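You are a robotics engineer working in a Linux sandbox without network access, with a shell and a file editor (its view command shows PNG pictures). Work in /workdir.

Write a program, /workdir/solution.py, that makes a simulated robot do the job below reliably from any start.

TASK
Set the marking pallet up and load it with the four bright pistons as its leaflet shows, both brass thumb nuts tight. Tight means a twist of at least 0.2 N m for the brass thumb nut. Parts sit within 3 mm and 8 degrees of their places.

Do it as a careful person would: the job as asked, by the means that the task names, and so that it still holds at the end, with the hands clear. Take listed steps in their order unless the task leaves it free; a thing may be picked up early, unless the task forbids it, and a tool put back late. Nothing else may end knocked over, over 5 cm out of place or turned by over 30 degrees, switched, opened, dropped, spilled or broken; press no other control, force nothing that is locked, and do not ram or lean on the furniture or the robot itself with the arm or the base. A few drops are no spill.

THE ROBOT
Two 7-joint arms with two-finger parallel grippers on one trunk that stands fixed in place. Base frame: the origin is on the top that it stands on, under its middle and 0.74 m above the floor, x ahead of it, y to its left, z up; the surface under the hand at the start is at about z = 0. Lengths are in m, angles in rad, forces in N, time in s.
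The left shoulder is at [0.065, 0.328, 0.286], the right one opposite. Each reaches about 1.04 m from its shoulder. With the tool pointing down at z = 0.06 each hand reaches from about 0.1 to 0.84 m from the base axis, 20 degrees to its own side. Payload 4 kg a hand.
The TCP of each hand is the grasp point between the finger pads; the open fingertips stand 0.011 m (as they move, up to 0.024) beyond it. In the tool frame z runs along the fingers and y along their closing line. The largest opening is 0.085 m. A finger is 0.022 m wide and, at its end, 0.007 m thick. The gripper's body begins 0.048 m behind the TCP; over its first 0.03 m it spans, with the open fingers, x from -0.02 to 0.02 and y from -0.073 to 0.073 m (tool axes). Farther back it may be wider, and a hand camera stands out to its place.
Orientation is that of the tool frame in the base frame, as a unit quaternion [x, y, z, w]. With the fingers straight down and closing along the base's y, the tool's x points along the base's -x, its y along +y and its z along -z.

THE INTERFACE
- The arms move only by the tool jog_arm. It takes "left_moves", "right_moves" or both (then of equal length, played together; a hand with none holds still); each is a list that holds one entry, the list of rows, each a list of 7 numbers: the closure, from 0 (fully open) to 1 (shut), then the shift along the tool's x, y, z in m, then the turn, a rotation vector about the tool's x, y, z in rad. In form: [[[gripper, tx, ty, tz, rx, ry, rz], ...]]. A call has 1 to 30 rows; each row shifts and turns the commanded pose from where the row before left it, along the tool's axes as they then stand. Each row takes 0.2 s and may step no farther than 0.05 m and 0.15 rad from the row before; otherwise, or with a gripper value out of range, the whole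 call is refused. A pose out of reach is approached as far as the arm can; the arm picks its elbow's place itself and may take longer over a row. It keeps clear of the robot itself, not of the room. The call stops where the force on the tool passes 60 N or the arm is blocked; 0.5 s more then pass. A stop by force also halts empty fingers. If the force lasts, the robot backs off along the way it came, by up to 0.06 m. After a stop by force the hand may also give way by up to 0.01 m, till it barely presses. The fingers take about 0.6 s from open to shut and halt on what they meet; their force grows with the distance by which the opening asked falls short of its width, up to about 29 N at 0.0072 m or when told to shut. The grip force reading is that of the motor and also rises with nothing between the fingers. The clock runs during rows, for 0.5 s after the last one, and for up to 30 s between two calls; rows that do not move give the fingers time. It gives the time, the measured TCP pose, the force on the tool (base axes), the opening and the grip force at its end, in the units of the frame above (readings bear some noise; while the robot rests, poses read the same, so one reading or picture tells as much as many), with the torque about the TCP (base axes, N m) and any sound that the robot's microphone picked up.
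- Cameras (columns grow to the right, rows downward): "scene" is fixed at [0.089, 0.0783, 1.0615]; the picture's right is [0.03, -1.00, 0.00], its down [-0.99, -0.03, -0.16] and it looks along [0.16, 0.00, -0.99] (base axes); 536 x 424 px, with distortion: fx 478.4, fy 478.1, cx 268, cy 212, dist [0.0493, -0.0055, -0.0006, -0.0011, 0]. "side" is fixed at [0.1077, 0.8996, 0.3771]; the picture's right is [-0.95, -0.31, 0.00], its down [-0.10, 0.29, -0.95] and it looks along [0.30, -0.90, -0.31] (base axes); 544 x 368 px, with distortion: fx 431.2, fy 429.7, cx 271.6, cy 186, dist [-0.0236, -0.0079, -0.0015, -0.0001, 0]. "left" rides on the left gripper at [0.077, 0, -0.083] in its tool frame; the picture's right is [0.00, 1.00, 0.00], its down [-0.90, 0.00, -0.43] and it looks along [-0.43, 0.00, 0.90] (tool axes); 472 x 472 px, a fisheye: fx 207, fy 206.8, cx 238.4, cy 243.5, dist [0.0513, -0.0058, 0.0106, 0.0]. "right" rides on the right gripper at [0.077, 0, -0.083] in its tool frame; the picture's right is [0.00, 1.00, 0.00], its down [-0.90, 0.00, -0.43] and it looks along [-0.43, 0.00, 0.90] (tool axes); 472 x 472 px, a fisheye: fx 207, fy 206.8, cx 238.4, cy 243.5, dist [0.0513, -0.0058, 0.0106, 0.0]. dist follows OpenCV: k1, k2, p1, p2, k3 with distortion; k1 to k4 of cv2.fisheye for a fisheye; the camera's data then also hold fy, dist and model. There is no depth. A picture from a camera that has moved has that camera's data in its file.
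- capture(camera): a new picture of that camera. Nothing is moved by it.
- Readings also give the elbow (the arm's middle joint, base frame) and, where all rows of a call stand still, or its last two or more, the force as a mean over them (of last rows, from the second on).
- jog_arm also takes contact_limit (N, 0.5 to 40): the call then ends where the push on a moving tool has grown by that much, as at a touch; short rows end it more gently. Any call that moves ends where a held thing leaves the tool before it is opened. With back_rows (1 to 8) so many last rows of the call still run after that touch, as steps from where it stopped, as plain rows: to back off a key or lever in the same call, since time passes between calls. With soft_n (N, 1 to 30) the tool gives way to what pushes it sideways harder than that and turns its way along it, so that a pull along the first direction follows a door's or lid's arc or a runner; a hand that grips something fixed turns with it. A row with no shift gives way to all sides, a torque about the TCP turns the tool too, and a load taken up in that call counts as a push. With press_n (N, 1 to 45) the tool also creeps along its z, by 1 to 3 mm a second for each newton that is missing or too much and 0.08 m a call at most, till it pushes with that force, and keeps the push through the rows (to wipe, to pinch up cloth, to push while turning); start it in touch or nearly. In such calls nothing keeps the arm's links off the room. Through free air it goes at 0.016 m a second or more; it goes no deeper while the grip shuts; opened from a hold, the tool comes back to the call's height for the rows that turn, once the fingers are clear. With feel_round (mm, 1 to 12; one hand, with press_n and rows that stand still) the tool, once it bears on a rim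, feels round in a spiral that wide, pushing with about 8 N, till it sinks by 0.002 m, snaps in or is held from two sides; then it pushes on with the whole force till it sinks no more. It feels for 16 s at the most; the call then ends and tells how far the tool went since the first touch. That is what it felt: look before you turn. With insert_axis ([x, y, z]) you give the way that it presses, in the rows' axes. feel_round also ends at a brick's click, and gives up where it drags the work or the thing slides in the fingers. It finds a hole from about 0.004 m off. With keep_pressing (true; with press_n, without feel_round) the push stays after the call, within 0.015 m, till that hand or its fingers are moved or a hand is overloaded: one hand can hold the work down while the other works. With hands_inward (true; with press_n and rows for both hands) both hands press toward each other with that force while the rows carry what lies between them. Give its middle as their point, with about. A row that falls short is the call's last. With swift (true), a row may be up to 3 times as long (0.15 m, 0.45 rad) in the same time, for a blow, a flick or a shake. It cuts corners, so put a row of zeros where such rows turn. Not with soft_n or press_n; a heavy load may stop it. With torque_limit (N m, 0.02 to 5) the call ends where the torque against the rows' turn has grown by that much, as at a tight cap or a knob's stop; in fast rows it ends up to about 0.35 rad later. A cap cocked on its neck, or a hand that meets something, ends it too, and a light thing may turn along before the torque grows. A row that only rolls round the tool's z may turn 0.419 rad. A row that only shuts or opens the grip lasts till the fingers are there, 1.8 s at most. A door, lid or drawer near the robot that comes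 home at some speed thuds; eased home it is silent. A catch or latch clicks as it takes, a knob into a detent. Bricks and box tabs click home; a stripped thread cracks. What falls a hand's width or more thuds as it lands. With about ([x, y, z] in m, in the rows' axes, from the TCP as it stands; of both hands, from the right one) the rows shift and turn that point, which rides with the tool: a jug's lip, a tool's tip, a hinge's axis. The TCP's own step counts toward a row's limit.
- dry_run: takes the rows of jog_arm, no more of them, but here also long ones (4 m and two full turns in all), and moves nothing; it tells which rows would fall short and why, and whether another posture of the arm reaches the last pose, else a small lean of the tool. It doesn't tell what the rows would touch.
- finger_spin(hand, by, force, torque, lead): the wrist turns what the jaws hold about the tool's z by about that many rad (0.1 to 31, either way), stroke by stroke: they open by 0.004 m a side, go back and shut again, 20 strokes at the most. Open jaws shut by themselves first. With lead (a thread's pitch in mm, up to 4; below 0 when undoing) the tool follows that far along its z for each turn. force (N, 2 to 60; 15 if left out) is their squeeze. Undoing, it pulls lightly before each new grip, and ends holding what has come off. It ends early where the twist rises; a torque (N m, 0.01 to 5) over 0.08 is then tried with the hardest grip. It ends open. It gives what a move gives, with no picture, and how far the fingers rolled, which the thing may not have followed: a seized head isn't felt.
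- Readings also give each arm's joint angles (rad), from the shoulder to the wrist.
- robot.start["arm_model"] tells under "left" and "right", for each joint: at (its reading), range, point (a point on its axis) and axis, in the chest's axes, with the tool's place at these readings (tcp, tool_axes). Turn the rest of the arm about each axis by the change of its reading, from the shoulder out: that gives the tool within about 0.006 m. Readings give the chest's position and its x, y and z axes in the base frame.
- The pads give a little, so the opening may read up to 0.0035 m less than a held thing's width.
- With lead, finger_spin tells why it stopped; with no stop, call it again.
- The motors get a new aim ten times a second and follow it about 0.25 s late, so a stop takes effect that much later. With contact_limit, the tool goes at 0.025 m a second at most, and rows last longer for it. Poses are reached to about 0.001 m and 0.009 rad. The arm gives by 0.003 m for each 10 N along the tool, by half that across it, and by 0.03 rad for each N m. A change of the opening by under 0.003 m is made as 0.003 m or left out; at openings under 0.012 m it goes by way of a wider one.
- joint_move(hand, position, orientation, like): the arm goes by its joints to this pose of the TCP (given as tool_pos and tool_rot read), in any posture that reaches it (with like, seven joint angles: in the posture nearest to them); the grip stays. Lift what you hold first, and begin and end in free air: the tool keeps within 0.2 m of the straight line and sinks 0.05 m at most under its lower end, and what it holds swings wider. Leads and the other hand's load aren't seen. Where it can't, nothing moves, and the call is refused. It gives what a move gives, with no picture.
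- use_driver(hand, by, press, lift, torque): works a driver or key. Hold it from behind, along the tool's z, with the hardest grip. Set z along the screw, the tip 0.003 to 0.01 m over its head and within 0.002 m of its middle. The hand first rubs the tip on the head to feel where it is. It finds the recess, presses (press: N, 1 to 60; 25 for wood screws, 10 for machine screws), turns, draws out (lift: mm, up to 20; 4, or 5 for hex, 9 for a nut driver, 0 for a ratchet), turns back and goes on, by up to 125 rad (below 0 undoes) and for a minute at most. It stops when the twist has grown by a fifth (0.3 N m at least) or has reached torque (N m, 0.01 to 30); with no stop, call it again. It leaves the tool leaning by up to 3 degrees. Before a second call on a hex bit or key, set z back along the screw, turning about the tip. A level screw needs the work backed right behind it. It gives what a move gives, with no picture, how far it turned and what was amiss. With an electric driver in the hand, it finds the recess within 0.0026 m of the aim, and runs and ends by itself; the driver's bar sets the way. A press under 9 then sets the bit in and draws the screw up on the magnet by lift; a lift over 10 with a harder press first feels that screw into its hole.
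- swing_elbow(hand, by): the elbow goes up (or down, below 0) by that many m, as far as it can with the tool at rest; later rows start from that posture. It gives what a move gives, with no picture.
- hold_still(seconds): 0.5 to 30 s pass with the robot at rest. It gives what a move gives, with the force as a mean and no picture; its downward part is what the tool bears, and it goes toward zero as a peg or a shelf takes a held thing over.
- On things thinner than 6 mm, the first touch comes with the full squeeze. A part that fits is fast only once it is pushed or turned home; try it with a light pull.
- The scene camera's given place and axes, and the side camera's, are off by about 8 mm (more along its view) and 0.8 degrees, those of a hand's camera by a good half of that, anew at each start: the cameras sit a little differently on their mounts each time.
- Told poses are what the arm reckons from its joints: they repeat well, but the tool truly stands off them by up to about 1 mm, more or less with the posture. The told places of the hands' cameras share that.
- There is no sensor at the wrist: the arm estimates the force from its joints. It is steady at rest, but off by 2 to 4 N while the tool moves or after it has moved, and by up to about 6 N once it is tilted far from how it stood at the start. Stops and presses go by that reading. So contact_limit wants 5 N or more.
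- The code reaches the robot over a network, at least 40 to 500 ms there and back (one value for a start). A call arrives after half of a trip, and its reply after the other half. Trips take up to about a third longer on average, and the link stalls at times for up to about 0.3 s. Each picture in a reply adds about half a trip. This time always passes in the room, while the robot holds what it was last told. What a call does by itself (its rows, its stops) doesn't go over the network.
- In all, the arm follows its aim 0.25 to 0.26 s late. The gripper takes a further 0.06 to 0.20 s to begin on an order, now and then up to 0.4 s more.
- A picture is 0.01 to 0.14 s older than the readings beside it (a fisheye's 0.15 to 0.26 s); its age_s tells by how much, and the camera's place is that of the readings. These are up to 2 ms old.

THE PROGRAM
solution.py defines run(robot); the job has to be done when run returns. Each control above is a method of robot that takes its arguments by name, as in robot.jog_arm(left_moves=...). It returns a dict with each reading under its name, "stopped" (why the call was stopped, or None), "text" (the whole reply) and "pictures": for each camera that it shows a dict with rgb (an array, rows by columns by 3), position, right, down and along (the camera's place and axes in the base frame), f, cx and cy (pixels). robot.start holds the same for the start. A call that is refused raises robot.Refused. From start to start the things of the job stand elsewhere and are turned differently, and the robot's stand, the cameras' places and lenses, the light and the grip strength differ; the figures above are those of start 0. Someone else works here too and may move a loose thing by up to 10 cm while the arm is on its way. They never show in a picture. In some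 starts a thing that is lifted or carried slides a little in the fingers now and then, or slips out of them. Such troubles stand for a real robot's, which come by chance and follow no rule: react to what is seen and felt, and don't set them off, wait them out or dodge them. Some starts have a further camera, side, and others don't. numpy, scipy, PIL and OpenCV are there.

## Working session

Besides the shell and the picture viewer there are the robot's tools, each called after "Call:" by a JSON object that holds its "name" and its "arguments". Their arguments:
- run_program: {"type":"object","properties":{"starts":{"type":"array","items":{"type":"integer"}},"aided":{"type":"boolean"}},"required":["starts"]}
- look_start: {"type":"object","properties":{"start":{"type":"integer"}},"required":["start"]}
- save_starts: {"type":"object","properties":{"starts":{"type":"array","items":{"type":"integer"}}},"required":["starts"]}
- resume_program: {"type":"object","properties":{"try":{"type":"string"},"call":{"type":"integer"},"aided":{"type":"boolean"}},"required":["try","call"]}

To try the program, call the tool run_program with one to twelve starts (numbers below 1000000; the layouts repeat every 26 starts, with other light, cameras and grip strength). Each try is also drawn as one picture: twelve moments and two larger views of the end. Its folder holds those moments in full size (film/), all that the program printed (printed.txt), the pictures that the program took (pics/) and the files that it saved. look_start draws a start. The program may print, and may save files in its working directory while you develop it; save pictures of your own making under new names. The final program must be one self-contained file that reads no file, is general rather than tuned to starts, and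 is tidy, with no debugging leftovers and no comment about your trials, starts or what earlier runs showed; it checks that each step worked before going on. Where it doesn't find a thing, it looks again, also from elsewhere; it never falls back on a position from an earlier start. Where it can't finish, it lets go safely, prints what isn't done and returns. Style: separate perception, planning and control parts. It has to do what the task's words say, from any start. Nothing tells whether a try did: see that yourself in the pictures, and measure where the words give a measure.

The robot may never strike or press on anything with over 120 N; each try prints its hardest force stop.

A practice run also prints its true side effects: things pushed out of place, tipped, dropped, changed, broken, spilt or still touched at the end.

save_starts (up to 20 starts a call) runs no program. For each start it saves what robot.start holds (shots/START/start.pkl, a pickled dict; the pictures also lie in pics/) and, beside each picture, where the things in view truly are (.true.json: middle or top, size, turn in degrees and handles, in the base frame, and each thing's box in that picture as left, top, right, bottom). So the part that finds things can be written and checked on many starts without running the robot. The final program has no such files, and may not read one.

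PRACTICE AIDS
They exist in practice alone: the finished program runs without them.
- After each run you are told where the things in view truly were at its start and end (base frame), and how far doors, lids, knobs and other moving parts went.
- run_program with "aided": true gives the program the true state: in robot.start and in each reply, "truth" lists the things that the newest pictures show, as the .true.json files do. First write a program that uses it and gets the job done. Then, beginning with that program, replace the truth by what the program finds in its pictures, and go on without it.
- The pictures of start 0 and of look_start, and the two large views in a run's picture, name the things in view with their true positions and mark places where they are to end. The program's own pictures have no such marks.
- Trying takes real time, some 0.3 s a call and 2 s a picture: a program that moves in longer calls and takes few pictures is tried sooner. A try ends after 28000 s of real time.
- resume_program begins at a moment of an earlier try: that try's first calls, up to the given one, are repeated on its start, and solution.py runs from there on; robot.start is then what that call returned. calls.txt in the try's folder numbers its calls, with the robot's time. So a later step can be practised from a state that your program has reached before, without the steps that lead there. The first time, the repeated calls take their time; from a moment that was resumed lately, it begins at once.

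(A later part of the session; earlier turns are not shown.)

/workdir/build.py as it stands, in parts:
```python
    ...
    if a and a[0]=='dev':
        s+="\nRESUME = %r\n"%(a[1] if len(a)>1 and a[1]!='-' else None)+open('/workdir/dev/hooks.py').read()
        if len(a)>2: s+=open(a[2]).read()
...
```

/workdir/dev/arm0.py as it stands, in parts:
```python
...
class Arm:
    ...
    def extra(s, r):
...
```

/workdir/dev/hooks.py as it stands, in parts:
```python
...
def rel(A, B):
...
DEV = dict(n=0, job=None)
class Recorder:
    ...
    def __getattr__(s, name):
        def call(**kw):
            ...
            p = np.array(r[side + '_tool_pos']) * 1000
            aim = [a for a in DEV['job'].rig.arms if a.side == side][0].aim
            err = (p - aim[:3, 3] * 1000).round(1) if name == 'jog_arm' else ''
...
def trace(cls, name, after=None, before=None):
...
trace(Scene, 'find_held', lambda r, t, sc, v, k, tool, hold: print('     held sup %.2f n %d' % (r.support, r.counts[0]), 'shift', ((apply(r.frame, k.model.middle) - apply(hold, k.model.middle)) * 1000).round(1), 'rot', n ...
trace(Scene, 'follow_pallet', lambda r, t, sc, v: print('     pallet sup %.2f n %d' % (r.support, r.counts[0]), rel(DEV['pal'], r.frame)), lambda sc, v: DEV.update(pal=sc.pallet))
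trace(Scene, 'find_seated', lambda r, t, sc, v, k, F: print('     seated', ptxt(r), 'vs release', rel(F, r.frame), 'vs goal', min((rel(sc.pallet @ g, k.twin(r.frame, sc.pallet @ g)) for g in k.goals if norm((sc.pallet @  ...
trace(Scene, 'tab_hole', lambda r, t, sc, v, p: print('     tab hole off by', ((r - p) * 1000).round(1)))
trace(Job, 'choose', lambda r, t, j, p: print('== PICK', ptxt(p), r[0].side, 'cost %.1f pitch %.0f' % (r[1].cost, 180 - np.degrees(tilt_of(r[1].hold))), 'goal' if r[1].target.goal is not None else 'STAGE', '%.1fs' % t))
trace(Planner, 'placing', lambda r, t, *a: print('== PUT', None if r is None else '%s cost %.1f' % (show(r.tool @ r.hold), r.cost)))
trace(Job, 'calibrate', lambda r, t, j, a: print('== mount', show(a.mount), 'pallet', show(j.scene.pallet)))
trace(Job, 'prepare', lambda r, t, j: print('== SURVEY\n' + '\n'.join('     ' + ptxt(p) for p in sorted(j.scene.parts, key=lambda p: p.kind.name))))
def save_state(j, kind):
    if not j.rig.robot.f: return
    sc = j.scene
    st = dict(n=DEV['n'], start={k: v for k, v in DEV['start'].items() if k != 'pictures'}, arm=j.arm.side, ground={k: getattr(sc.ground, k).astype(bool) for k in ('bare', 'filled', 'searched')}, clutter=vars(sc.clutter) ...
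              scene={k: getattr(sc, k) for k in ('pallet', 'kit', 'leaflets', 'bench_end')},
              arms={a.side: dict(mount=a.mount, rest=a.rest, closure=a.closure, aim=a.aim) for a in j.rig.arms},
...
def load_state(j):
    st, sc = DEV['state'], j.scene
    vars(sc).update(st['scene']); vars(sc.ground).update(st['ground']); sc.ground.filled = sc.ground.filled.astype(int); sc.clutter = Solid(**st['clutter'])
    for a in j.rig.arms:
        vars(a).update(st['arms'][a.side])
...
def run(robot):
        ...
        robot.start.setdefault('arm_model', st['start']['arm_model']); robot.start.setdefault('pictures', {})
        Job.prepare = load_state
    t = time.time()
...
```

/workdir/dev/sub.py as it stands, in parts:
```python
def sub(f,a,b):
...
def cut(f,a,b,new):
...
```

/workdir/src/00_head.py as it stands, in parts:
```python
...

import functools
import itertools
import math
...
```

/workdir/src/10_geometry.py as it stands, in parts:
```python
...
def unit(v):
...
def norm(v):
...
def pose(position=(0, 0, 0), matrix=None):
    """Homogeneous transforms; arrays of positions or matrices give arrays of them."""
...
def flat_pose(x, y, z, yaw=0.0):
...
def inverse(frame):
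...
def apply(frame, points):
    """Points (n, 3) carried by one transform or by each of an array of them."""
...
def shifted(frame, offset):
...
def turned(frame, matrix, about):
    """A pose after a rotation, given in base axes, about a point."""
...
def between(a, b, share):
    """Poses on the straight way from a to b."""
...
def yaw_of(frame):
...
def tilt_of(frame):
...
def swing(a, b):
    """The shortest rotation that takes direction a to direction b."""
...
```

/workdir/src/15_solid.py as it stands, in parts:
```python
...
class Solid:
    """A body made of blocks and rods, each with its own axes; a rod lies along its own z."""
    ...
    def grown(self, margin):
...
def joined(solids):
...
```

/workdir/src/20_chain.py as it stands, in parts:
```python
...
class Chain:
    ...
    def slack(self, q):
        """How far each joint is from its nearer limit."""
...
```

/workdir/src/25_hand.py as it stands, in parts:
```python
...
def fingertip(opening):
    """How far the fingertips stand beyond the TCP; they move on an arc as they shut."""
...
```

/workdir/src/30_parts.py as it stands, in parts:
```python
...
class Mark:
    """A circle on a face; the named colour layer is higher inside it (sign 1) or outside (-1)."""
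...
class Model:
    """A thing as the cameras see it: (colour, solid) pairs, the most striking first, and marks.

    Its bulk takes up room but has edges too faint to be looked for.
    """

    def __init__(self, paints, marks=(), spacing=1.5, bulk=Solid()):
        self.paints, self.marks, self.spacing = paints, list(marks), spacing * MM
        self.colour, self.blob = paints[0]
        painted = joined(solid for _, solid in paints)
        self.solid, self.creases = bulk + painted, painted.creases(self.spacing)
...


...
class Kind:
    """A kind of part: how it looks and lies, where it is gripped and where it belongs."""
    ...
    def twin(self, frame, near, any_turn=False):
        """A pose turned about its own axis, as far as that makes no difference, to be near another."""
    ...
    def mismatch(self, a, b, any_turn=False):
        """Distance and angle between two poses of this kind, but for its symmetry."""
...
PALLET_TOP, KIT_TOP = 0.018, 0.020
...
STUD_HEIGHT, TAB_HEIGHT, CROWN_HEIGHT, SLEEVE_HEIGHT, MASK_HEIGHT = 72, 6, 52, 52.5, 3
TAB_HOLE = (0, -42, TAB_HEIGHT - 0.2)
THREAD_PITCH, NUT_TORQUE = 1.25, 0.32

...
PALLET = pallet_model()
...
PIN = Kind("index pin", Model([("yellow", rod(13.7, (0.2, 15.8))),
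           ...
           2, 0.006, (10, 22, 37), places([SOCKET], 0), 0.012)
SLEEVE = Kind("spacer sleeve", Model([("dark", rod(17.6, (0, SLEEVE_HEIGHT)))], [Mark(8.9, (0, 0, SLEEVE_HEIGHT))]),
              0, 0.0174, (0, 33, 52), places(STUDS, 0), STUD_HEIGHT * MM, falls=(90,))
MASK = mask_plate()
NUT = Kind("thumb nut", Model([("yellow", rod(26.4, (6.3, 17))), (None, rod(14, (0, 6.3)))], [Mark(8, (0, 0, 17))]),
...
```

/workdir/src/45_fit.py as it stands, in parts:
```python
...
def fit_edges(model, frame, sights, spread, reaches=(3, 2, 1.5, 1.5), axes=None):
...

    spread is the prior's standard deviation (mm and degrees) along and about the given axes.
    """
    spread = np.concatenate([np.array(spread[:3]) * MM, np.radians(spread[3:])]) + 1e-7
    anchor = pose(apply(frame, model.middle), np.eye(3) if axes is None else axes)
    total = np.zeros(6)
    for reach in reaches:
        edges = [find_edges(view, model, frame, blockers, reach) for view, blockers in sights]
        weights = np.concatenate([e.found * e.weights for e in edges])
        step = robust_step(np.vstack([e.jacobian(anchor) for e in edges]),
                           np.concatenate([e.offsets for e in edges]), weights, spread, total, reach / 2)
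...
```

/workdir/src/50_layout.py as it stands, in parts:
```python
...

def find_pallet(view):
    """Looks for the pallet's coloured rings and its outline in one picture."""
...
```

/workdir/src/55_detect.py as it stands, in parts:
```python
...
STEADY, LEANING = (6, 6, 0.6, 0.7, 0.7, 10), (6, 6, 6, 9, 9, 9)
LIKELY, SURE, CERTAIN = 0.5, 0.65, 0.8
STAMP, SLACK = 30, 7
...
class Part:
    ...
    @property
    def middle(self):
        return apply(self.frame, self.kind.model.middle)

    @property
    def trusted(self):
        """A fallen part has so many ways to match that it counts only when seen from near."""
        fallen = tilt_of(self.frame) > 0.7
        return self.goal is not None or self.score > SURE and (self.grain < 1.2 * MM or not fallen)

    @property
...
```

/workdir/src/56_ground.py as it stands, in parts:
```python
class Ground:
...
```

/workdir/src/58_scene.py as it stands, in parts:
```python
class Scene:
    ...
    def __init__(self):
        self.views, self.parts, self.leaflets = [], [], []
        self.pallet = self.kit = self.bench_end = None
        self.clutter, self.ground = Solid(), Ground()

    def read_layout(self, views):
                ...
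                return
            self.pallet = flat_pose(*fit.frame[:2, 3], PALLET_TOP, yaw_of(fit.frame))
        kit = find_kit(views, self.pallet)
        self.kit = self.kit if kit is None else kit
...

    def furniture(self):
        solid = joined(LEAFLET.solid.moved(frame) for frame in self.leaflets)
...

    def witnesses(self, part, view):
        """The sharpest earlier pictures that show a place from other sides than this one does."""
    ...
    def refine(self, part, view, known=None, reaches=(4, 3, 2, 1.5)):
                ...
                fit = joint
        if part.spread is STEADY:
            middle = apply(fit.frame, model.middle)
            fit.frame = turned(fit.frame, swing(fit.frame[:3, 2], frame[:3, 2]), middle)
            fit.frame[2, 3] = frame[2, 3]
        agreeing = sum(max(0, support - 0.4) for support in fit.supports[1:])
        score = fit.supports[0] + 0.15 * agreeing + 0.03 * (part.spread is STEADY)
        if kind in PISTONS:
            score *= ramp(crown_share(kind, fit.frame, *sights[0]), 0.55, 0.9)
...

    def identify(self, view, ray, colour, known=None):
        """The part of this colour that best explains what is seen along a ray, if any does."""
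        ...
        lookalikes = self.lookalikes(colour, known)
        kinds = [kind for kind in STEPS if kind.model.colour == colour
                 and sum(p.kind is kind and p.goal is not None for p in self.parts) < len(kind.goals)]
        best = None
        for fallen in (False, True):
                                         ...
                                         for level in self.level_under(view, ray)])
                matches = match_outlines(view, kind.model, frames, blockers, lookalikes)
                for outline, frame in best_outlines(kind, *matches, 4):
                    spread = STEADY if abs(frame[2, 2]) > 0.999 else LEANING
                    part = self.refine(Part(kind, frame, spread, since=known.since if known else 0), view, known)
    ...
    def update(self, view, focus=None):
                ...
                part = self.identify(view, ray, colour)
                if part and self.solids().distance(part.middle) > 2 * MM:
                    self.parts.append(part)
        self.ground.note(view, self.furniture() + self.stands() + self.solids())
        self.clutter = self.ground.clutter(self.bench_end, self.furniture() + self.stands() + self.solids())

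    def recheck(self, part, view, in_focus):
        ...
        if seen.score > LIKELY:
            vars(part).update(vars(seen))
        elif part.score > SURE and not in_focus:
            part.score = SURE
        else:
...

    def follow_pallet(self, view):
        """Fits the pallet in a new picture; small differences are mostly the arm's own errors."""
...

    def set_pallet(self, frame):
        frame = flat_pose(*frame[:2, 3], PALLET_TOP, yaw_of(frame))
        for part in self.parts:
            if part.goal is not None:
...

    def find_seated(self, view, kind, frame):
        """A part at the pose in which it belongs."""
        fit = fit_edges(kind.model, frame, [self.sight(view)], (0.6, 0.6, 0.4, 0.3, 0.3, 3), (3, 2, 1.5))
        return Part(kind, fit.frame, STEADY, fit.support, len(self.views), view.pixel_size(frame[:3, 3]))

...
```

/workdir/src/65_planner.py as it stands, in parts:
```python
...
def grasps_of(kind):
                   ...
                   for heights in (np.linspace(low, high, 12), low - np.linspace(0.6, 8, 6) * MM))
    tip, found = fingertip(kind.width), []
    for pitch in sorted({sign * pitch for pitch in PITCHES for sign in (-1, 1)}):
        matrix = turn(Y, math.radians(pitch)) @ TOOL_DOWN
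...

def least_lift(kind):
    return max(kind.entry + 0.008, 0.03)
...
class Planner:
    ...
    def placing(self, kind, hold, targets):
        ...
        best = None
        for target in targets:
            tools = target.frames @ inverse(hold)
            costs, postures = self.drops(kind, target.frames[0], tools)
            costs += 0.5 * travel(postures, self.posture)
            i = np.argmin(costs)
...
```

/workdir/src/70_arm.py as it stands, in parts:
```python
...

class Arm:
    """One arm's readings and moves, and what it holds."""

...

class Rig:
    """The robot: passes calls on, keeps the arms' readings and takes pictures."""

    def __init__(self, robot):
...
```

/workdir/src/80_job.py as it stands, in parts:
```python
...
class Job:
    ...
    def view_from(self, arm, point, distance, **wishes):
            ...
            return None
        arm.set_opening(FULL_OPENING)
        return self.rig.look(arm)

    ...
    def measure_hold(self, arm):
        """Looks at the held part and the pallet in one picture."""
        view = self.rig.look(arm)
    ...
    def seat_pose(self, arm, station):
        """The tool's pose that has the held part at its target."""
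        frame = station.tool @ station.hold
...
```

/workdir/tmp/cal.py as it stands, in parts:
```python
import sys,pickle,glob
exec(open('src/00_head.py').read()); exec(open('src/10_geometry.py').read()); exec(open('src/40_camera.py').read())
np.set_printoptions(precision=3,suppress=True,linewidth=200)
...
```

View /workdir/tmp/a.png

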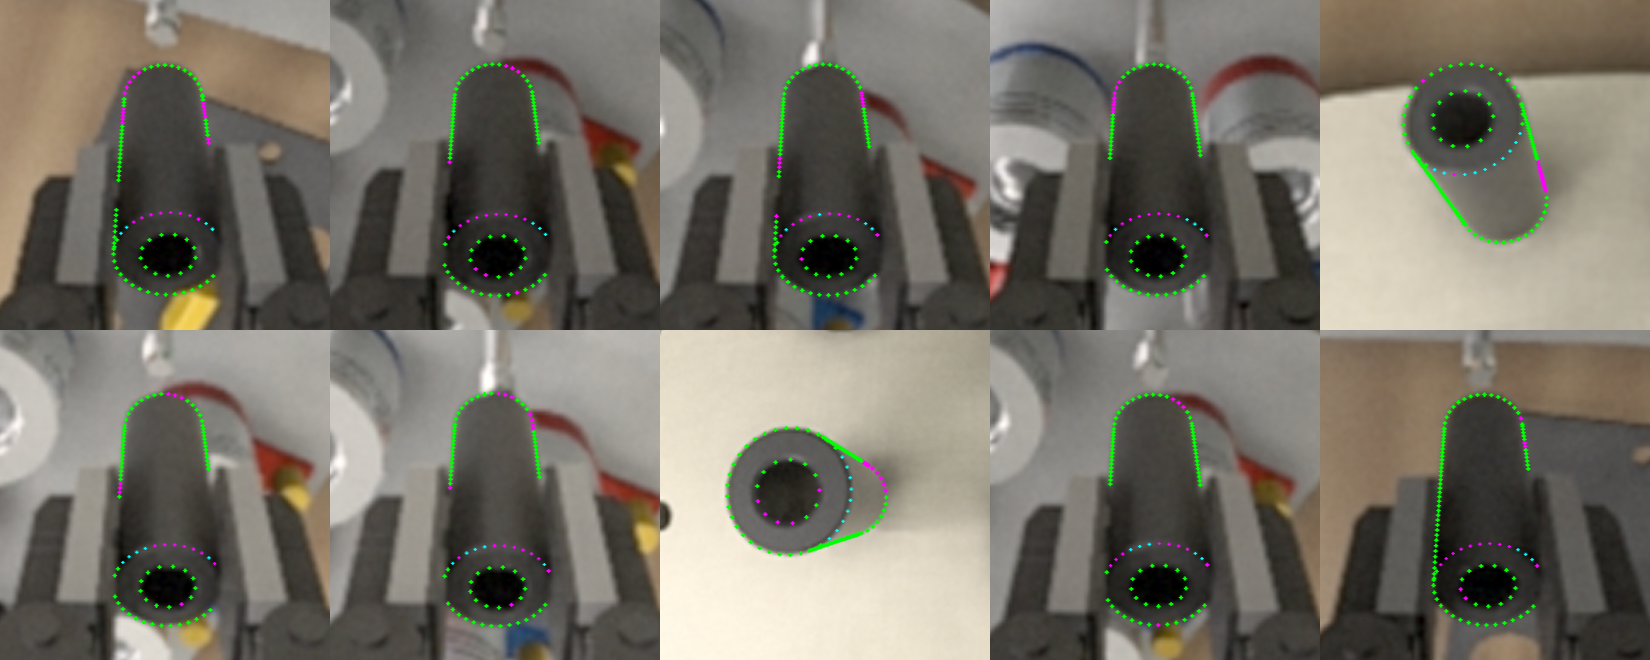

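```bash
cd /workdir && cat > tmp/e.py <<'EOF'
exec(open('/workdir/dev/sub.py').read())
sub('src/30_parts.py','''    Its bulk takes up room but has edges too faint to be looked for.
    """

    def __init__(self, paints, marks=(), spacing=1.5, bulk=Solid()):
        self.paints, self.marks, self.spacing = paints, list(marks), spacing * MM
        self.colour, self.blob = paints[0]
''','''    It is spotted by its first colour, unless another is named. Its bulk takes up room but has
    edges too faint to be looked for.
    """

    def __init__(self, paints, marks=(), spacing=1.5, bulk=Solid(), colour=None):
        self.paints, self.marks, self.spacing = paints, list(marks), spacing * MM
        self.colour, self.blob = colour or paints[0][0], paints[0][1]
''')
sub('src/30_parts.py','''SLEEVE = Kind("spacer sleeve", Model([("dark", rod(17.6, (0, SLEEVE_HEIGHT)))], [Mark(8.9, (0, 0, SLEEVE_HEIGHT))]),
''','''SLEEVE = Kind("spacer sleeve",
              Model([("shade", rod(17.6, (0, SLEEVE_HEIGHT)))], [Mark(8.9, (0, 0, SLEEVE_HEIGHT))], colour="dark"),
''')
sub('src/30_parts.py','THREAD_PITCH, NUT_TORQUE = 1.25, 0.32','THREAD_PITCH, THREAD_DEPTH, TIGHT = 1.25, 0.007, 0.2')

# ---- scene
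sub('src/58_scene.py','''        if part.spread is STEADY:
            middle = apply(fit.frame, model.middle)
            fit.frame = turned(fit.frame, swing(fit.frame[:3, 2], frame[:3, 2]), middle)
            fit.frame[2, 3] = frame[2, 3]
''','''        if part.spread is STEADY:
            middle = apply(fit.frame, model.middle)
            fit.frame = turned(fit.frame, swing(fit.frame[:3, 2], frame[:3, 2]), middle)
            fit.frame[2, 3] = frame[2, 3]
        elif fit.supports[0] > 0.35:
            fit = self.rested(model, fit, sights[:len(fit.supports)])
''')
sub('src/58_scene.py','''    def identify(self, view, ray, colour, known=None):''','''    def rested(self, model, fit, sights):
        """A fit slid along the line of sight till it touches what lies under it, if the pictures agree."""
        view = sights[0][0]
        ray = unit(apply(fit.frame, model.middle) - view.eye)
        lowest = apply(fit.frame, model.hull)[:, 2].min()
        drop = min((level - lowest for level in self.level_under(view, ray)), key=abs)
        again = fit_edges(model, shifted(fit.frame, ray * drop / ray[2]), sights, (3, 3, 0.2, 1.5, 1.5, 5), (2, 1.5))
        return again if again.support > fit.support - 0.04 else fit

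    def seats_near(self, kind, view, ray):
        """The open places of a kind that lie along a ray."""
        frames = [self.pallet @ goal for goal in self.open_goals(kind)]
        return [frame for frame in frames
                if norm(np.cross(apply(frame, kind.model.middle) - view.eye, ray)) < kind.model.blob_radius]

    def identify(self, view, ray, colour, known=None):''')
sub('src/58_scene.py','''        kinds = [kind for kind in STEPS if kind.model.colour == colour
                 and sum(p.kind is kind and p.goal is not None for p in self.parts) < len(kind.goals)]
''','''        kinds = [kind for kind in STEPS if kind.model.colour == colour and self.open_goals(kind)]
''')
sub('src/58_scene.py','''                matches = match_outlines(view, kind.model, frames, blockers, lookalikes)
                for outline, frame in best_outlines(kind, *matches, 4):
''','''                guesses = best_outlines(kind, *match_outlines(view, kind.model, frames, blockers, lookalikes), 4)
                if kind is self.next_kind() and not fallen:
                    guesses += [(SURE, frame) for frame in self.seats_near(kind, view, ray)]
                for outline, frame in guesses:
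''')
sub('src/58_scene.py','''    def witnesses(self, part, view):''','''    def next_kind(self):
        """The kind of the leaflet's first step that is still to do."""
        return next((kind for kind in STEPS if self.open_goals(kind)), None)

    def claim_goal(self, part):
        """Counts a part as seated if it is seen in one of its open places; a nut has to be tightened too."""
        for goal in self.open_goals(part.kind):
            distance, angle = part.kind.mismatch(part.frame, self.pallet @ goal)
            if part.score > LIKELY and distance < 0.0025 and angle < 0.12 and part.kind is not NUT:
                part.goal = goal

    def strays(self):
        """Loose parts that lie on the pallet."""
        plate = PALLET.solid[:1].moved(self.pallet)
        return [part for part in self.parts if part.goal is None and part.score > LIKELY
                and plate.distance(part.middle * [1, 1, 0] + 0.01 * Z) < 0.002]

    def witnesses(self, part, view):''')
sub('src/58_scene.py','''                if part and self.solids().distance(part.middle) > 2 * MM:
                    self.parts.append(part)
''','''                if part and self.solids().distance(part.middle) > 2 * MM:
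                    self.parts.append(part)
                    self.claim_goal(part)
''')
sub('src/58_scene.py','''            vars(part).update(vars(seen))
''','''            vars(part).update(vars(seen))
            self.claim_goal(part)
''')
cut('src/58_scene.py','    def follow_pallet(self, view):','    def set_pallet(self, frame):','''    def check_seated(self, views):
        """Forgets the seated parts that these pictures should show and don't."""
        for part in [p for p in self.parts if p.goal is not None]:
            supports = [self.find_seated(view, part.kind, part.frame, part).score
                        for view in views if self.in_sight(view, part)]
            if max(supports, default=1.0) < DOUBTFUL:
                self.parts.remove(part)

    def fit_loaded_pallet(self, view, frame, reaches):
        seated = joined(part.solid for part in self.parts if part.goal is not None)
        loose = joined(part.solid for part in self.parts if part.goal is None)
        blockers = view.blockers + (loose + seated.moved(frame @ inverse(self.pallet))).grown(0.5 * MM)
        return fit_edges(PALLET, frame, [(view, blockers)], (4, 4, 0.4, 0.1, 0.1, 2), reaches)

    def follow_pallet(self, view):
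        """Fits the pallet in a new picture, and tells whether it was found.

        Small differences are mostly the arm's own errors and count only in part.
        """
        fit = self.fit_loaded_pallet(view, self.pallet, (3, 2, 1.5, 1.5))
        if fit.counts[0] < 60:
            return True
        if fit.support < SURE:
            anew = find_pallet(view).frame
            anew = flat_pose(*anew[:2, 3], PALLET_TOP, yaw_of(anew))
            anew = anew @ flat_pose(0, 0, 0, np.pi * (anew[:, 0] @ self.pallet[:, 0] < 0))
            fits = [self.fit_loaded_pallet(view, frame, (6, 4, 3, 2, 1.5)) for frame in (self.pallet, anew)]
            fit = max([fit] + [f for f in fits if f.counts[0] > 60], key=lambda f: f.support)
        if fit.support < SURE:
            return False
        distance, _ = gap(fit.frame, self.pallet)
        moved = distance > MM and fit.support > max(0.75, self.fit_loaded_pallet(view, self.pallet, ()).support + 0.15)
        self.set_pallet(between(self.pallet, fit.frame, 1.0 if moved else 0.4 * min(1, MM / distance)))
        return True

''')
sub('src/58_scene.py','''    def find_seated(self, view, kind, frame):
        """A part at the pose in which it belongs."""
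        fit = fit_edges(kind.model, frame, [self.sight(view)], (0.6, 0.6, 0.4, 0.3, 0.3, 3), (3, 2, 1.5))
''','''    def find_seated(self, view, kind, frame, known=None):
        """A part at the pose in which it was put down."""
        fit = fit_edges(kind.model, frame, [self.sight(view, known)], (0.6, 0.6, 0.4, 0.3, 0.3, 3), (3, 2, 1.5))
''')
sub('src/55_detect.py','LIKELY, SURE, CERTAIN = 0.5, 0.65, 0.8','DOUBTFUL, LIKELY, SURE, CERTAIN = 0.35, 0.5, 0.65, 0.8')
sub('src/45_fit.py','''    total = np.zeros(6)
    for reach in reaches:
        edges = [find_edges(view, model, frame, blockers, reach) for view, blockers in sights]
        weights =''','''    total = np.zeros(6)
    edges = [] if reaches else [find_edges(view, model, frame, blockers, 1.5) for view, blockers in sights]
    for reach in reaches:
        edges = [find_edges(view, model, frame, blockers, reach) for view, blockers in sights]
        weights =''')
sub('src/45_fit.py','''    spread is the prior's standard deviation (mm and degrees) along and about the given axes.
''','''    spread is the prior's standard deviation (mm and degrees) along and about the given axes; each
    round searches as many pixels as its reach, and with no round the pose is only judged.
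''')

# ---- planner
sub('src/65_planner.py','''    tip, found = fingertip(kind.width), []
    for pitch in sorted({sign * pitch for pitch in PITCHES for sign in (-1, 1)}):''','''    tip, found = fingertip(kind.width), []
    for pitch in sorted({sign * pitch for pitch in PITCHES for sign in (-1, 1)}):''')
sub('src/65_planner.py','''            for target in targets:
                usable =''','''            for target in targets:
                if kind is NUT and target.goal is not None and not can_spin(inverse(grasp)):
                    continue
                usable =''')
sub('src/65_planner.py','''def least_lift(kind):''','''def can_spin(hold):
    """Whether a nut that is held like this turns nearly about its own axis as the wrist rolls."""
    return hold[2, 2] < -math.cos(math.radians(9)) and norm(apply(hold, 0.012 * Z)[:2]) < 0.003


def least_lift(kind):''')
EOF
python3 tmp/e.py && git -C /workdir status 2>/dev/null | head -1
rm src/80_job.py
cat > src/75_scout.py <<'EOF'
# ======================================================================================
# Control: getting about and looking
# ======================================================================================

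CALIBRATION_VIEWS = ((0.36, 0, 0, (0, 0)), (0.25, -70, 0, (0, 22)), (0.19, -150, 0, (-12, 0)),
                     (0.25, 0, -15, (10, 0)), (0.25, 70, 0, (0, -22)))


class Scout:
    """Takes the arms through free space, and keeps the scene up to date from their cameras."""

    def __init__(self, robot):
        self.rig, self.scene = Rig(robot), Scene()
        self.cameras = list(robot.start["pictures"])
        self.first_views = [self.rig.view(picture) for picture in robot.start["pictures"].values()]
        self.arm = None

    def planner(self, arm, but=None):
        other = self.rig.other(arm)
        solid = self.scene.obstacles(but) + self.rig.stand + other.solid(other.rest)
        return Planner(arm.chain, solid, arm.posture)

    def reach(self, arm, posture):
        """Takes an arm to a posture by a free route; tells whether it got there."""
        for _ in range(3):
            solid = self.scene.obstacles() + self.rig.stand + self.rig.other(arm).solid()
            route = Space(arm.chain, solid).route(arm.posture, posture, arm.balls())
            if route is not None and arm.follow(route):
                return True
            self.check_load(arm)
            if arm.tool[2, 3] < 2 * CARRY_HEIGHT:
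                arm.rise(0.03, step=0.005, contact_limit=12)
            elif route is None:
                break
        return False

    def go(self, arm, posture):
        if not self.reach(arm, posture):
            raise Trouble("found no way for the arm")
        self.check_load(arm)

    def check_load(self, arm):
        if arm.has_lost_load():
            name, arm.kind = arm.kind.name, None
            self.scene.expect_change(arm.tool[:3, 3])
            raise Trouble(f"the {name} slipped out of the fingers")

    def park(self, arm):
        if travel(arm.posture, arm.rest) > 0.1:
            self.go(arm, arm.rest)

    def employ(self, arm):
        """Clears the way for one arm, and measures its camera if that is still to do."""
        self.park(self.rig.other(arm))
        if arm.mount is None:
            self.calibrate(arm)
        self.arm = arm

    def view_from(self, arm, point, distance, **wishes):
        """A picture of a point, or None if the arm can't get where it would show it."""
        posture = self.planner(arm).vantage(point, distance, **wishes)
        if posture is None or not self.reach(arm, posture):
            return None
        arm.set_opening(arm.opening if arm.kind else FULL_OPENING)
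        return self.rig.look(arm)

    def look_at(self, point, distance, **wishes):
        view = self.view_from(self.arm, point, distance, **wishes)
        if view:
            self.scene.update(view)
        return view

    def pallet_views(self, arm, layout, offset=0.0):
        """Pictures of the pallet from distances, yaws, pitches and bearings; yaw 0 faces away from the arm."""
        centre = self.scene.pallet[:3, 3]
        outward = centre - arm.chain.shoulder
        facing = math.atan2(outward[1], outward[0]) + offset
        views = [self.view_from(arm, centre, distance, yaw=facing + math.radians(yaw),
                                pitch=math.radians(pitch), bearing=np.radians(bearing))
                 for distance, yaw, pitch, bearing in layout]
        return [view for view in views if view]

    def calibrate(self, arm):
        """Measures a hand's camera on the pallet, and the pallet with it."""
        scene = self.scene
        for offset in (0.0, 0.5, -0.5):
            views = self.pallet_views(arm, CALIBRATION_VIEWS, offset)
            if len(views) < 3:
                continue
            pallet = scene.pallet if scene.views else levelled(find_pallet(views[0]).frame)
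            mount, fit = calibrate([(view, view.blockers + scene.solids()) for view in views], pallet)
            if fit.support > 0.7:
                break
        else:
            raise Trouble(f"the {arm.side} hand's camera could not be measured")
        arm.mount = mount
        scene.set_pallet(fit.frame)
        for view in views:
            view.trust = 1
        if not scene.views:
            scene.read_layout(self.first_views + views)
        for view in views:
            scene.update(view)

    def find_layout(self):
        """Finds the pallet; where the arms may hide it, they are drawn up and aside for another look."""
        self.scene.read_layout(self.first_views)
        for _ in range(2):
            if self.scene.pallet is None:
                for arm in self.rig.arms:
                    arm.jog(shifted(arm.aim, [0, math.copysign(0.1, arm.chain.shoulder[1]), 0.04]), contact_limit=12)
                self.first_views = [self.rig.capture(camera) for camera in self.cameras]
                self.scene.read_layout(self.first_views)
        if self.scene.pallet is None:
            raise Trouble("found no pallet")

    def survey(self):
        """Finds the pallet, the kit board and all the parts."""
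        scene = self.scene
        self.find_layout()
        for arm in self.rig.arms:
            arm.rest = rest_posture(arm.chain, scene.obstacles() + self.rig.stand)
        self.employ(min(self.rig.arms, key=lambda arm: -arm.chain.shoulder[1] * scene.middle()[1]))
        if scene.kit is not None:
            for along in (0.1, -0.06):
                self.look_at(scene.kit[:3, 3] + along * X, 0.26)
        self.search(STEPS, scene.middle())

    def search(self, kinds, near):
        """Looks over the bench, from a point outward, till none of these kinds is missing or all is seen."""
        scene, spots = self.scene, self.scene.ground.spots
        wanted = (scene.obstacles()[1:].distance(spots + 0.03 * Z) > 0) & (self.rig.stand.distance(spots) > 0.01)
        wanted &= (spots[..., 1] < scene.bench_end) & (spots[..., 1] > scene.bench_end - 0.9)
        while any(scene.missing(kind) for kind in kinds):
            spot = scene.ground.next_search(wanted, near)
            if spot is None:
                return
            self.look_at(spot, 0.27)

    def inspect(self):
        """Looks at the pallet from two sides, and checks that what was seated still is."""
        views = self.pallet_views(self.arm, ((0.24, -60, 0, (0, 0)), (0.24, 100, 0, (0, 0))))
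        for view in views:
            self.scene.follow_pallet(view)
        self.scene.check_seated(views)
        for view in views:
            self.scene.update(view)
EOF
cat > src/80_handler.py <<'EOF'
# ======================================================================================
# Control: taking and putting parts
# ======================================================================================


class Handler:
    """Takes parts and puts them down, and checks each move by sight and by feel."""

    def __init__(self, scout):
        self.scout, self.rig, self.scene = scout, scout.rig, scout.scene
        self.shunned = []

    # ---- where a part can go ----

    def place_targets(self, kind):
        """The open places of a kind that no stray part lies on."""
        strays = joined(part.solid for part in self.scene.strays() if part.kind is not kind or tilt_of(part.frame) > 0.1)
        targets = [place_target(kind, self.scene.pallet, goal) for goal in self.scene.open_goals(kind)]
        return [t for t in targets if strays.distance(apply(t.frames[0], kind.model.hull)).min() > 0] or targets

    def bench_targets(self, part, matrix):
        spots = spare_spots(self.scene, part, [arm.chain for arm in self.rig.arms])
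        return [bench_target(part.kind, spot, matrix) for spot in spots]

    def best_way(self, part, targets, known=None):
        """The arm and the grasp that bring a part to one of some targets; changing arms costs extra."""
        best, limit = None, np.inf
        for arm in sorted(self.rig.arms, key=lambda arm: arm is not self.scout.arm):
            station = self.scout.planner(arm, known or part).picking(part, targets, self.shunned, limit)
            if station:
                best, limit = (arm, station, targets), station.cost - 3
        return best

    def choose(self, part):
        """How to take a part: to its place if that can be, else to a spot where it can be gripped anew."""
        kind = part.kind
        places_open = self.place_targets(kind) if kind is self.scene.next_kind() else []
        way = self.best_way(part, places_open) if places_open else None
        if not way:
            stands = self.bench_targets(part, np.eye(3))
            useful = [t for t in stands if self.best_way(Part(kind, t.frames[0], STEADY), places_open, part)]
            way = self.best_way(part, useful or stands)
        if not way and tilt_of(part.frame) > 0.7:
            way = self.best_way(part, self.bench_targets(part, part.frame[:3, :3]))
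        if not way:
            raise Trouble(f"found no way to grip the {kind.name}")
        return way

    # ---- taking ----

    def track(self, arm, part, planned, station):
        """Looks at a part again, and gives the station's pose moved along with it."""
        kind = planned.kind
        self.scene.update(self.rig.look(arm), part)
        if part.goal is not None:
            raise Trouble(f"the {kind.name} is in its place already")
        distance, angle = kind.mismatch(part.frame, planned.frame)
        if part not in self.scene.parts or part.kind is not kind or distance > 0.007 or angle > 0.3:
            self.scene.expect_change(planned.middle)
            raise Trouble(f"the {kind.name} is not where it was seen")
        return kind.twin(part.frame, planned.frame, kind.is_round) @ inverse(planned.frame) @ station.tool

    def grip(self, arm, part, planned, station, tool):
        """Brings the fingers round a part and shuts them."""
        kind = part.kind
        stopped = arm.jog(tool, step=0.005, pause=1, contact_limit=9)
        if stopped and gap(arm.tool, tool)[0] > 0.003:
            raise Trouble(f"the fingers met something on their way to the {kind.name}")
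        tool = self.track(arm, part, planned, station)
        if gap(tool, arm.aim)[0] > MM or gap(tool, arm.aim)[1] > 0.03:
            arm.jog(tool, step=0.003, contact_limit=9)
        hold = squared(kind, inverse(arm.tool) @ part.frame)
        arm.set_opening(0)
        if abs(arm.opening - kind.width) > 0.004:
            part.since = len(self.scene.views)
            arm.set_opening(max(arm.opening, kind.width) + PLAY)
            raise Trouble(f"the fingers did not shut on the {kind.name}")
        self.scene.parts.remove(part)
        arm.kind, arm.hold = kind, hold

    def take(self, part):
        """Takes a part and lifts it; gives the targets at which it can be put."""
        planned = copy.copy(part)
        arm, station, targets = self.choose(part)
        self.scout.employ(arm)
        self.shunned.append(station.tool)
        self.scout.go(arm, station.entry)
        arm.set_opening(self.scout.planner(arm, part).widest_opening(part.kind, station.tool))
        tool = self.track(arm, part, planned, station)
        hover = tool @ pose(-HOVER * Z)
        arm.jog(hover)
        try:
            self.grip(arm, part, planned, station, tool)
        except Trouble:
            arm.jog(hover)
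            raise
        self.shunned.clear()
        lift = max(least_lift(arm.kind), carry_lift(arm.kind, part.frame))
        if arm.chain.refine(arm.posture, shifted(arm.aim, (lift + 0.02) * Z), 8)[1] > MM:
            lift = least_lift(arm.kind)
        arm.rise(lift, step=0.015)
        self.scout.check_load(arm)
        return targets

    # ---- putting ----

    def measure_hold(self, arm):
        """Looks at the held part and the pallet in one picture."""
        self.scout.check_load(arm)
        view = self.rig.look(arm)
        fit = self.scene.find_held(view, arm.kind, arm.tool, arm.hold)
        if fit.support > 0.4:
            arm.hold = fit.frame
        view.blockers += arm.load().moved(arm.tool).grown(MM)
        self.scene.follow_pallet(view)
        return view

    def seat_pose(self, arm, station):
        """The tool's pose that has the held part at its target."""
        frame = station.tool @ station.hold
        if station.target.goal is not None:
            frame = arm.kind.twin(self.scene.pallet @ station.target.goal, frame)
        return frame @ inverse(arm.hold)

    def lower(self, arm, seat, into_hole=True):
        """Lets the held part down, feeling for the way in where it catches; tells whether it got there."""
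        for attempt in range(3):
            if attempt:
                arm.feel_for_hole(10, 0.003)
            arm.rise(seat[2, 3] - 0.002 - arm.aim[2, 3], step=0.003, contact_limit=arm.kind.push)
            self.scout.check_load(arm)
            if arm.tool[2, 3] - seat[2, 3] < 0.002 or not into_hole:
                return True
        return False

    def insert(self, arm, station):
        """Lines the held part up over its target by sight and lets it down; tells whether it got there."""
        kind, goal = arm.kind, station.target.goal
        entry = 0.0 if goal is None else kind.entry
        seat = self.seat_pose(arm, station)
        arm.jog(shifted(seat, (arm.aim[2, 3] - seat[2, 3]) * Z))
        arm.jog(shifted(seat, (entry + 0.007) * Z), step=0.005, pause=1, contact_limit=12)
        view = self.measure_hold(arm)
        seat = mouth = self.seat_pose(arm, station)
        if gap(arm.tool, shifted(seat, (entry + 0.007) * Z))[0] > 0.012:
            return False
        if goal is None:
            return self.lower(arm, shifted(seat, -0.004 * Z), False)
        if kind is PIN:
            point = apply(self.scene.pallet, goal[:3, 3])
            mouth = shifted(seat, (self.scene.tab_hole(view, point) - point) * [1, 1, 0])
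        arm.jog(shifted(mouth, (entry + 0.002) * Z))
        if kind is PIN:
            if not self.lower(arm, shifted(mouth, (entry - 0.0025) * Z)):
                return False
            arm.jog(shifted(arm.aim, (seat - mouth)[:3, 3]))
        return self.lower(arm, shifted(seat, (kind is NUT) * (THREAD_DEPTH + 0.001) * Z))

    def bring(self, arm, targets):
        """Carries the held part to one of some targets; gives the station if it's ready to be let go there."""
        for _ in range(3):
            planner = self.scout.planner(arm)
            station = planner.placing(arm.kind, arm.hold, targets)
            if station is None or not self.scout.reach(arm, station.entry):
                return None
            arm.play([np.zeros(6)])
            self.measure_hold(arm)
            seat = self.seat_pose(arm, station)
            targets = [t if t.goal is None else place_target(arm.kind, self.scene.pallet, t.goal) for t in targets]
            if gap(seat, station.tool)[0] > 0.02 or gap(seat, station.tool)[1] > 0.2:
                continue
            height = arm.aim[2, 3]
            if self.insert(arm, station):
                return station
            arm.rise(max(0.0, height - arm.aim[2, 3]), step=0.012)
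        return None

    def let_go(self, arm, station):
        """Opens the fingers, draws them away and looks whether the part stays as it was put."""
        kind, goal, frame = arm.kind, station.target.goal, arm.tool @ arm.hold
        if goal is not None:
            frame = kind.twin(self.scene.pallet @ goal, frame, kind.symmetry == 1)
        arm.kind = None
        arm.set_opening(max(arm.opening, kind.width + PLAY))
        arm.rise(0.05, step=0.012, pause=1)
        view = self.rig.look(arm)
        part = self.scene.find_seated(view, kind, frame)
        self.scene.parts.append(part)
        if goal is not None and kind is NUT:
            part.goal = goal if part.score > LIKELY else None
        self.scene.claim_goal(part)
        if part.goal is None:
            self.scene.update(view, part)
            self.scene.expect_change(frame[:3, 3])
        else:
            self.scene.follow_pallet(view)
        arm.rise(max(0.0, arm.chain.tool(station.entry)[2, 3] - arm.aim[2, 3]))

    def put(self, targets):
        """Puts the held part at one of some targets, or failing that on the bench."""
        arm = self.scout.arm
        station = self.bring(arm, targets)
        if station is None:
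            return self.put_aside(arm)
        if arm.kind is NUT and station.target.goal is not None:
            self.screw_on(arm, station)
        return self.let_go(arm, station)

    def put_aside(self, arm):
        """Puts the held part on the bench, upright or as it hangs, or at the last right where it is."""
        kind, frame = arm.kind, arm.tool @ arm.hold
        for matrix in (np.eye(3), frame[:3, :3]):
            station = self.bring(arm, self.bench_targets(Part(kind, frame, LEANING), matrix))
            if station:
                break
        else:
            arm.rise(-apply(arm.tool, arm.balls()[:, :3])[:, 2].min(), step=0.004, contact_limit=8)
            station = Station(arm.tool, arm.posture, 0.0, Target(None), arm.hold)
        self.let_go(arm, station)

    # ---- the thumb nuts ----

    def felt_twist(self, arm):
        """Turns a nut a little with the hardest grip; its twist is what the wrist loses on letting go."""
        arm.set_opening(0)
        arm.jog(arm.aim @ flat_pose(0, 0, 0, 0.1))
        gripped = arm.torque[2]
        arm.set_opening(NUT.width + PLAY)
        return abs(gripped - arm.torque[2])

    def screw_on(self, arm, station):
        """Spins the nut down its stud, and tightens it till its twist is felt to be enough."""
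        seat, arm.kind = self.seat_pose(arm, station), None
        try:
            for _ in range(7):
                if not arm.spin(25, 1.6 * TIGHT, THREAD_PITCH) or arm.tool[2, 3] - seat[2, 3] > 0.005:
                    continue
                arm.make_room_to_roll(0.9)
                twist = 0.0
                for _ in range(8):
                    twist = max(twist, self.felt_twist(arm))
                    if twist > 1.25 * TIGHT:
                        return
                if twist > TIGHT:
                    return
        finally:
            arm.kind = NUT
        arm.kind = None
        arm.rise(0.05)
        raise Stuck("a thumb nut does not get tight")
EOF
cat > src/90_job.py <<'EOF'
# ======================================================================================
# Control: the job
# ======================================================================================


class Job:
    """Works through the leaflet's steps in their order."""

    def __init__(self, robot):
        self.scout = Scout(robot)
        self.handler, self.scene = Handler(self.scout), self.scout.scene
        self.inspected = None

    def find(self, kind):
        """The loose parts of a kind, the surest first; looks round where something may have changed."""
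        scene, scout = self.scene, self.scout
        changed, scene.changed = scene.changed, None
        if changed is not None and norm(changed[:2] - scene.pallet[:2, 3]) < 0.2:
            scout.inspect()
        if scene.missing(kind):
            scene.ground.searched[:] = False
            scout.search([kind], scene.middle() if changed is None else changed)
        return sorted(scene.loose(kind), key=lambda part: (not part.trusted, part not in scene.strays(), -part.score))

    def advance(self, kind):
        """Brings one more part of a kind to its place, or nearer to it."""
        parts = self.find(kind)
        if self.scene.next_kind() is not kind:
            return
        if not parts:
            raise Trouble(f"found no {kind.name}")
        self.handler.put(self.handler.take(parts[0]))

    def work(self):
        """Each step gets some spare tries; all is inspected before the mask hides it."""
        tries = {kind: 5 + 2 * len(kind.goals) for kind in STEPS}
        while (kind := self.scene.next_kind()) and tries[kind]:
            tries[kind] -= 1
            try:
                if kind is MASK and not self.inspected:
                    self.inspected = True
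                    self.scout.inspect()
                else:
                    self.advance(kind)
            except Trouble as trouble:
                print(trouble)
                self.free_hands()

    def free_hands(self):
        for arm in self.scout.rig.arms:
            if arm.kind:
                with contextlib.suppress(Trouble):
                    self.handler.put_aside(arm)

    def finish(self):
        """Lets go, takes the hands away and reports."""
        self.free_hands()
        for arm in self.scout.rig.arms:
            if arm.rest is not None:
                with contextlib.suppress(Trouble):
                    self.scout.park(arm)
        undone = [f"{len(goals)} x {kind.name}" for kind in STEPS if (goals := self.scene.open_goals(kind))]
        print("Not done: " + ", ".join(undone) if undone else "The pallet is set up and loaded; both nuts are tight.")


def run(robot):
    job = Job(robot)
    try:
        job.scout.survey()
        job.work()
    except (Trouble, Stuck) as trouble:
        print(trouble)
    job.finish()
EOF
cat > tmp/e.py <<'EOF'
exec(open('/workdir/dev/sub.py').read())
sub('src/00_head.py','import functools\n','import contextlib\nimport copy\nimport functools\n')
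sub('src/70_arm.py','''class Arm:
''','''class Stuck(Exception):
    """A step failed in a way that trying again would not mend."""


class Arm:
''')
sub('src/70_arm.py','''

class Rig:''','''
    def spin(self, angle, torque, pitch):
        """Screws what lies between the fingers on; tells whether it came to a stop."""
        reply = self.rig.call("finger_spin", hand=self.side, by=angle, force=15, torque=torque, lead=pitch)
        self.aim, self.closure = self.tool, 1 - self.opening / FULL_OPENING
        return "twist" in reply["text"] or bool(reply["stopped"])

    def make_room_to_roll(self, angle):
        """Rolls the open hand back if its last joint is too near its limit to roll on by an angle."""
        onward = self.posture + [0, 0, 0, 0, 0, 0, angle * self.chain.axes[6] @ self.chain.home[:3, 2]]
        if self.chain.slack(onward)[6] < 0.1:
            self.jog(self.aim @ flat_pose(0, 0, 0, -angle))


class Rig:''')
sub('src/58_scene.py','''        self.pallet = self.kit = self.bench_end = None
''','''        self.pallet = self.kit = self.bench_end = self.changed = None
''')
sub('src/58_scene.py','''            self.pallet = flat_pose(*fit.frame[:2, 3], PALLET_TOP, yaw_of(fit.frame))
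''','''            self.pallet = levelled(fit.frame)
''')
sub('src/58_scene.py','''            anew = find_pallet(view).frame
            anew = flat_pose(*anew[:2, 3], PALLET_TOP, yaw_of(anew))
''','''            anew = levelled(find_pallet(view).frame)
''')
sub('src/58_scene.py','''        frame = flat_pose(*frame[:2, 3], PALLET_TOP, yaw_of(frame))
''','''        frame = levelled(frame)
''')
sub('src/58_scene.py','''    def furniture(self):''','''    def middle(self):
        """The middle of the work place."""
        return np.mean([frame[:3, 3] for frame in (self.pallet, self.kit) if frame is not None], axis=0)

    def expect_change(self, point):
        """Notes that things near a point may no longer lie as they were seen."""
        self.changed = np.array(point) * [1, 1, 0]

    def furniture(self):''')
sub('src/50_layout.py','''def find_pallet(view):''','''def levelled(frame):
    """A pose of the pallet, laid flat on the bench."""
    return flat_pose(*frame[:2, 3], PALLET_TOP, yaw_of(frame))


def find_pallet(view):''')
sub('src/75_scout.py','''        arm.set_opening(arm.opening if arm.kind else FULL_OPENING)
''','''        arm.set_opening(FULL_OPENING)
''')
# hooks
s=open('/workdir/dev/hooks.py').read()
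s=s.replace("DEV['job'].rig.arms","DEV['job'].scout.rig.arms")
s=s.replace("trace(Job, 'choose'","trace(Handler, 'choose'").replace("trace(Job, 'calibrate'","trace(Scout, 'calibrate'").replace("trace(Job, 'prepare'","trace(Scout, 'survey'")
s=s.replace("""trace(Scene, 'follow_pallet', lambda r, t, sc, v: print('     pallet sup %.2f n %d' % (r.support, r.counts[0]), rel(DEV['pal'], r.frame)), lambda sc, v: DEV.update(pal=sc.pallet))""",
"""trace(Scene, 'fit_loaded_pallet', lambda r, t, sc, v, F, reaches: reaches and print('     pallet sup %.2f n %d' % (r.support, r.counts[0]), rel(sc.pallet, r.frame)))
trace(Handler, 'felt_twist', lambda r, t, *a: print('== TWIST %.3f' % r))
trace(Scout, 'inspect', None, lambda s: print('== INSPECT'))""")
s=s.replace("lambda r, t, sc, v, k, F: print('     seated'","lambda r, t, sc, v, k, F, *a: print('     seated'")
s=s.replace("    if not j.rig.robot.f: return\n    sc = j.scene","    insp, j = j.inspected, j.scout\n    if not j.rig.robot.f: return\n    sc = j.scene")
s=s.replace("for k in ('pallet', 'kit', 'leaflets', 'bench_end')}","for k in ('pallet', 'kit', 'leaflets', 'bench_end', 'changed')}, inspected=insp")
s=s.replace("Job.prepare = load_state","Scout.survey = load_state").replace("    st, sc = DEV['state'], j.scene\n","    st, sc = DEV['state'], j.scene\n    DEV['job'].inspected = st.get('inspected')\n")
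open('/workdir/dev/hooks.py','w').write(s)
EOF
python3 tmp/e.py && python3 build.py dev && python3 -m pyflakes solution.py 2>/dev/null | head; python3 --version; cat > tmp/t.py <<'EOF'
exec(open('/workdir/dev/lib.py').read())
print([(round(c,2),np.degrees(tilt_of(inverse(g))).round(),(apply(inverse(g),.012*Z)*1000).round(1)) for c,g in grasps_of(NUT) if can_spin(inverse(g))])
c=CH['left']; print(c.axes[6],c.home[:3,2],c.low,c.high)
EOF
python3 tmp/t.py; grep -n "TWIST\|twist\|T " runs/019_start17/printed.txt | head -40
```

```text
2542 lines
Python 3.13.15
[(np.float64(-0.01), np.float64(180.0), array([ 0. ,  0. , 18.8])), (np.float64(0.09), np.float64(172.0), array([-0. ,  0. , 18.8])), (np.float64(0.09), np.float64(172.0), array([ 0. ,  0. , 18.8])), (np.float64(0.51), np.float64(172.0), array([-0. ,  0. , 20.8])), (np.float64(0.51), np.float64(172.0), array([ 0. ,  0. , 20.8])), (np.float64(0.62), np.float64(180.0), array([ 0. ,  0. , 20.8])), (np.float64(1.04), np.float64(180.0), array([ 0. ,  0. , 22.8])), (np.float64(1.14), np.float64(172.0), array([-0. ,  0. , 22.8])), (np.float64(1.14), np.float64(172.0), array([ 0. ,  0. , 22.8]))]
[ 0. -0.  1.] [ 0. -0.  1.] [-3.054 -2.199 -3.054  0.035 -3.054 -2.042 -3.054] [3.054 2.199 3.054 2.531 3.054 2.042 3.054]
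1:shut [348.  145.5 105.1] q7 1.716 F [0.0, 0.4, 0.2] T [0.33, 0.04, -0.1] op 25.9 19.4 
2:turn 0.02 [348.1 145.5 105.1] q7 1.726 F [-0.3, 0.1, 0.2] T [0.21, 0.05, 0.06] op 25.9 20.2 
3:open [348.1 145.5 105. ] q7 1.735 F [0.0, 0.4, 0.2] T [0.12, 0.08, -0.19] op 36.3 0.0 
4:   twist 0.14
5:shut [347.9 145.5 104.7] q7 1.714 F [-0.8, 1.3, 2.0] T [0.07, 0.06, -0.12] op 25.9 19.6 
6:turn 0.04 [348.1 145.5 104.7] q7 1.744 F [-0.2, 1.2, -0.4] T [-0.07, -0.01, 0.05] op 26.3 19.8 
7:open [348.2 145.4 104.8] q7 1.751 F [-1.3, 1.1, -0.3] T [-0.06, -0.21, -0.24] op 36.3 0.0 
8:   twist 0.19
9:shut [348.1 145.5 104.6] q7 1.721 F [-1.9, 1.3, 1.6] T [0.14, -0.2, -0.08] op 25.9 19.1 
10:turn 0.07 [348.4 145.6 104.7] q7 1.770 F [-0.9, -0.2, -0.2] T [0.13, -0.15, 0.0] op 26.3 19.7 
11:open [348.4 145.6 104.7] q7 1.772 F [-1.2, 0.3, -0.1] T [0.1, -0.16, -0.25] op 36.6 0.0 
12:   twist 0.18
13:shut [348.4 145.6 105. ] q7 1.724 F [-1.7, 1.0, 2.4] T [0.09, -0.05, -0.24] op 25.9 19.9 
14:turn 0.12 [348.6 145.8 104.8] q7 1.808 F [-1.8, 1.1, -0.4] T [0.0, -0.19, -0.03] op 26.6 19.8 
15:open [348.6 145.9 104.8] q7 1.820 F [-1.6, 1.0, -0.5] T [0.06, -0.22, -0.36] op 37.4 0.1 
16:   twist 0.23
17:shut [348.7 146.  105.3] q7 1.724 F [-0.5, -0.9, -0.3] T [-0.1, -0.06, -0.32] op 25.9 19.6 
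18:turn 0.20 [348.4 146.1 105.3] q7 1.873 F [-0.1, 1.1, -0.5] T [0.04, -0.12, 0.16] op 27.4 20.2 
19:open [348.4 146.  105.3] q7 1.874 F [-0.1, 1.1, -0.4] T [0.06, -0.11, -0.07] op 36.6 0.2 
20:   twist 0.21
21:shut [348.3 145.7 104.4] q7 1.719 F [-0.3, 0.1, 0.9] T [0.31, 0.09, -0.18] op 25.9 19.2 
22:turn 0.40 [348.1 146.2 104.5] q7 2.030 F [-0.9, 0.6, 1.5] T [0.06, -0.09, -0.12] op 28.1 20.0 
23:open [348.1 146.1 104.5] q7 2.030 F [-0.8, 0.1, 1.5] T [0.02, -0.09, -0.3] op 37.4 0.0 
24:   twist -0.01
25:up [348.7 145.6 155.2] q7 1.831 F [0.7, 0.4, -0.7] T [0.07, 0.09, -0.21] op 37.4 0.1 
```

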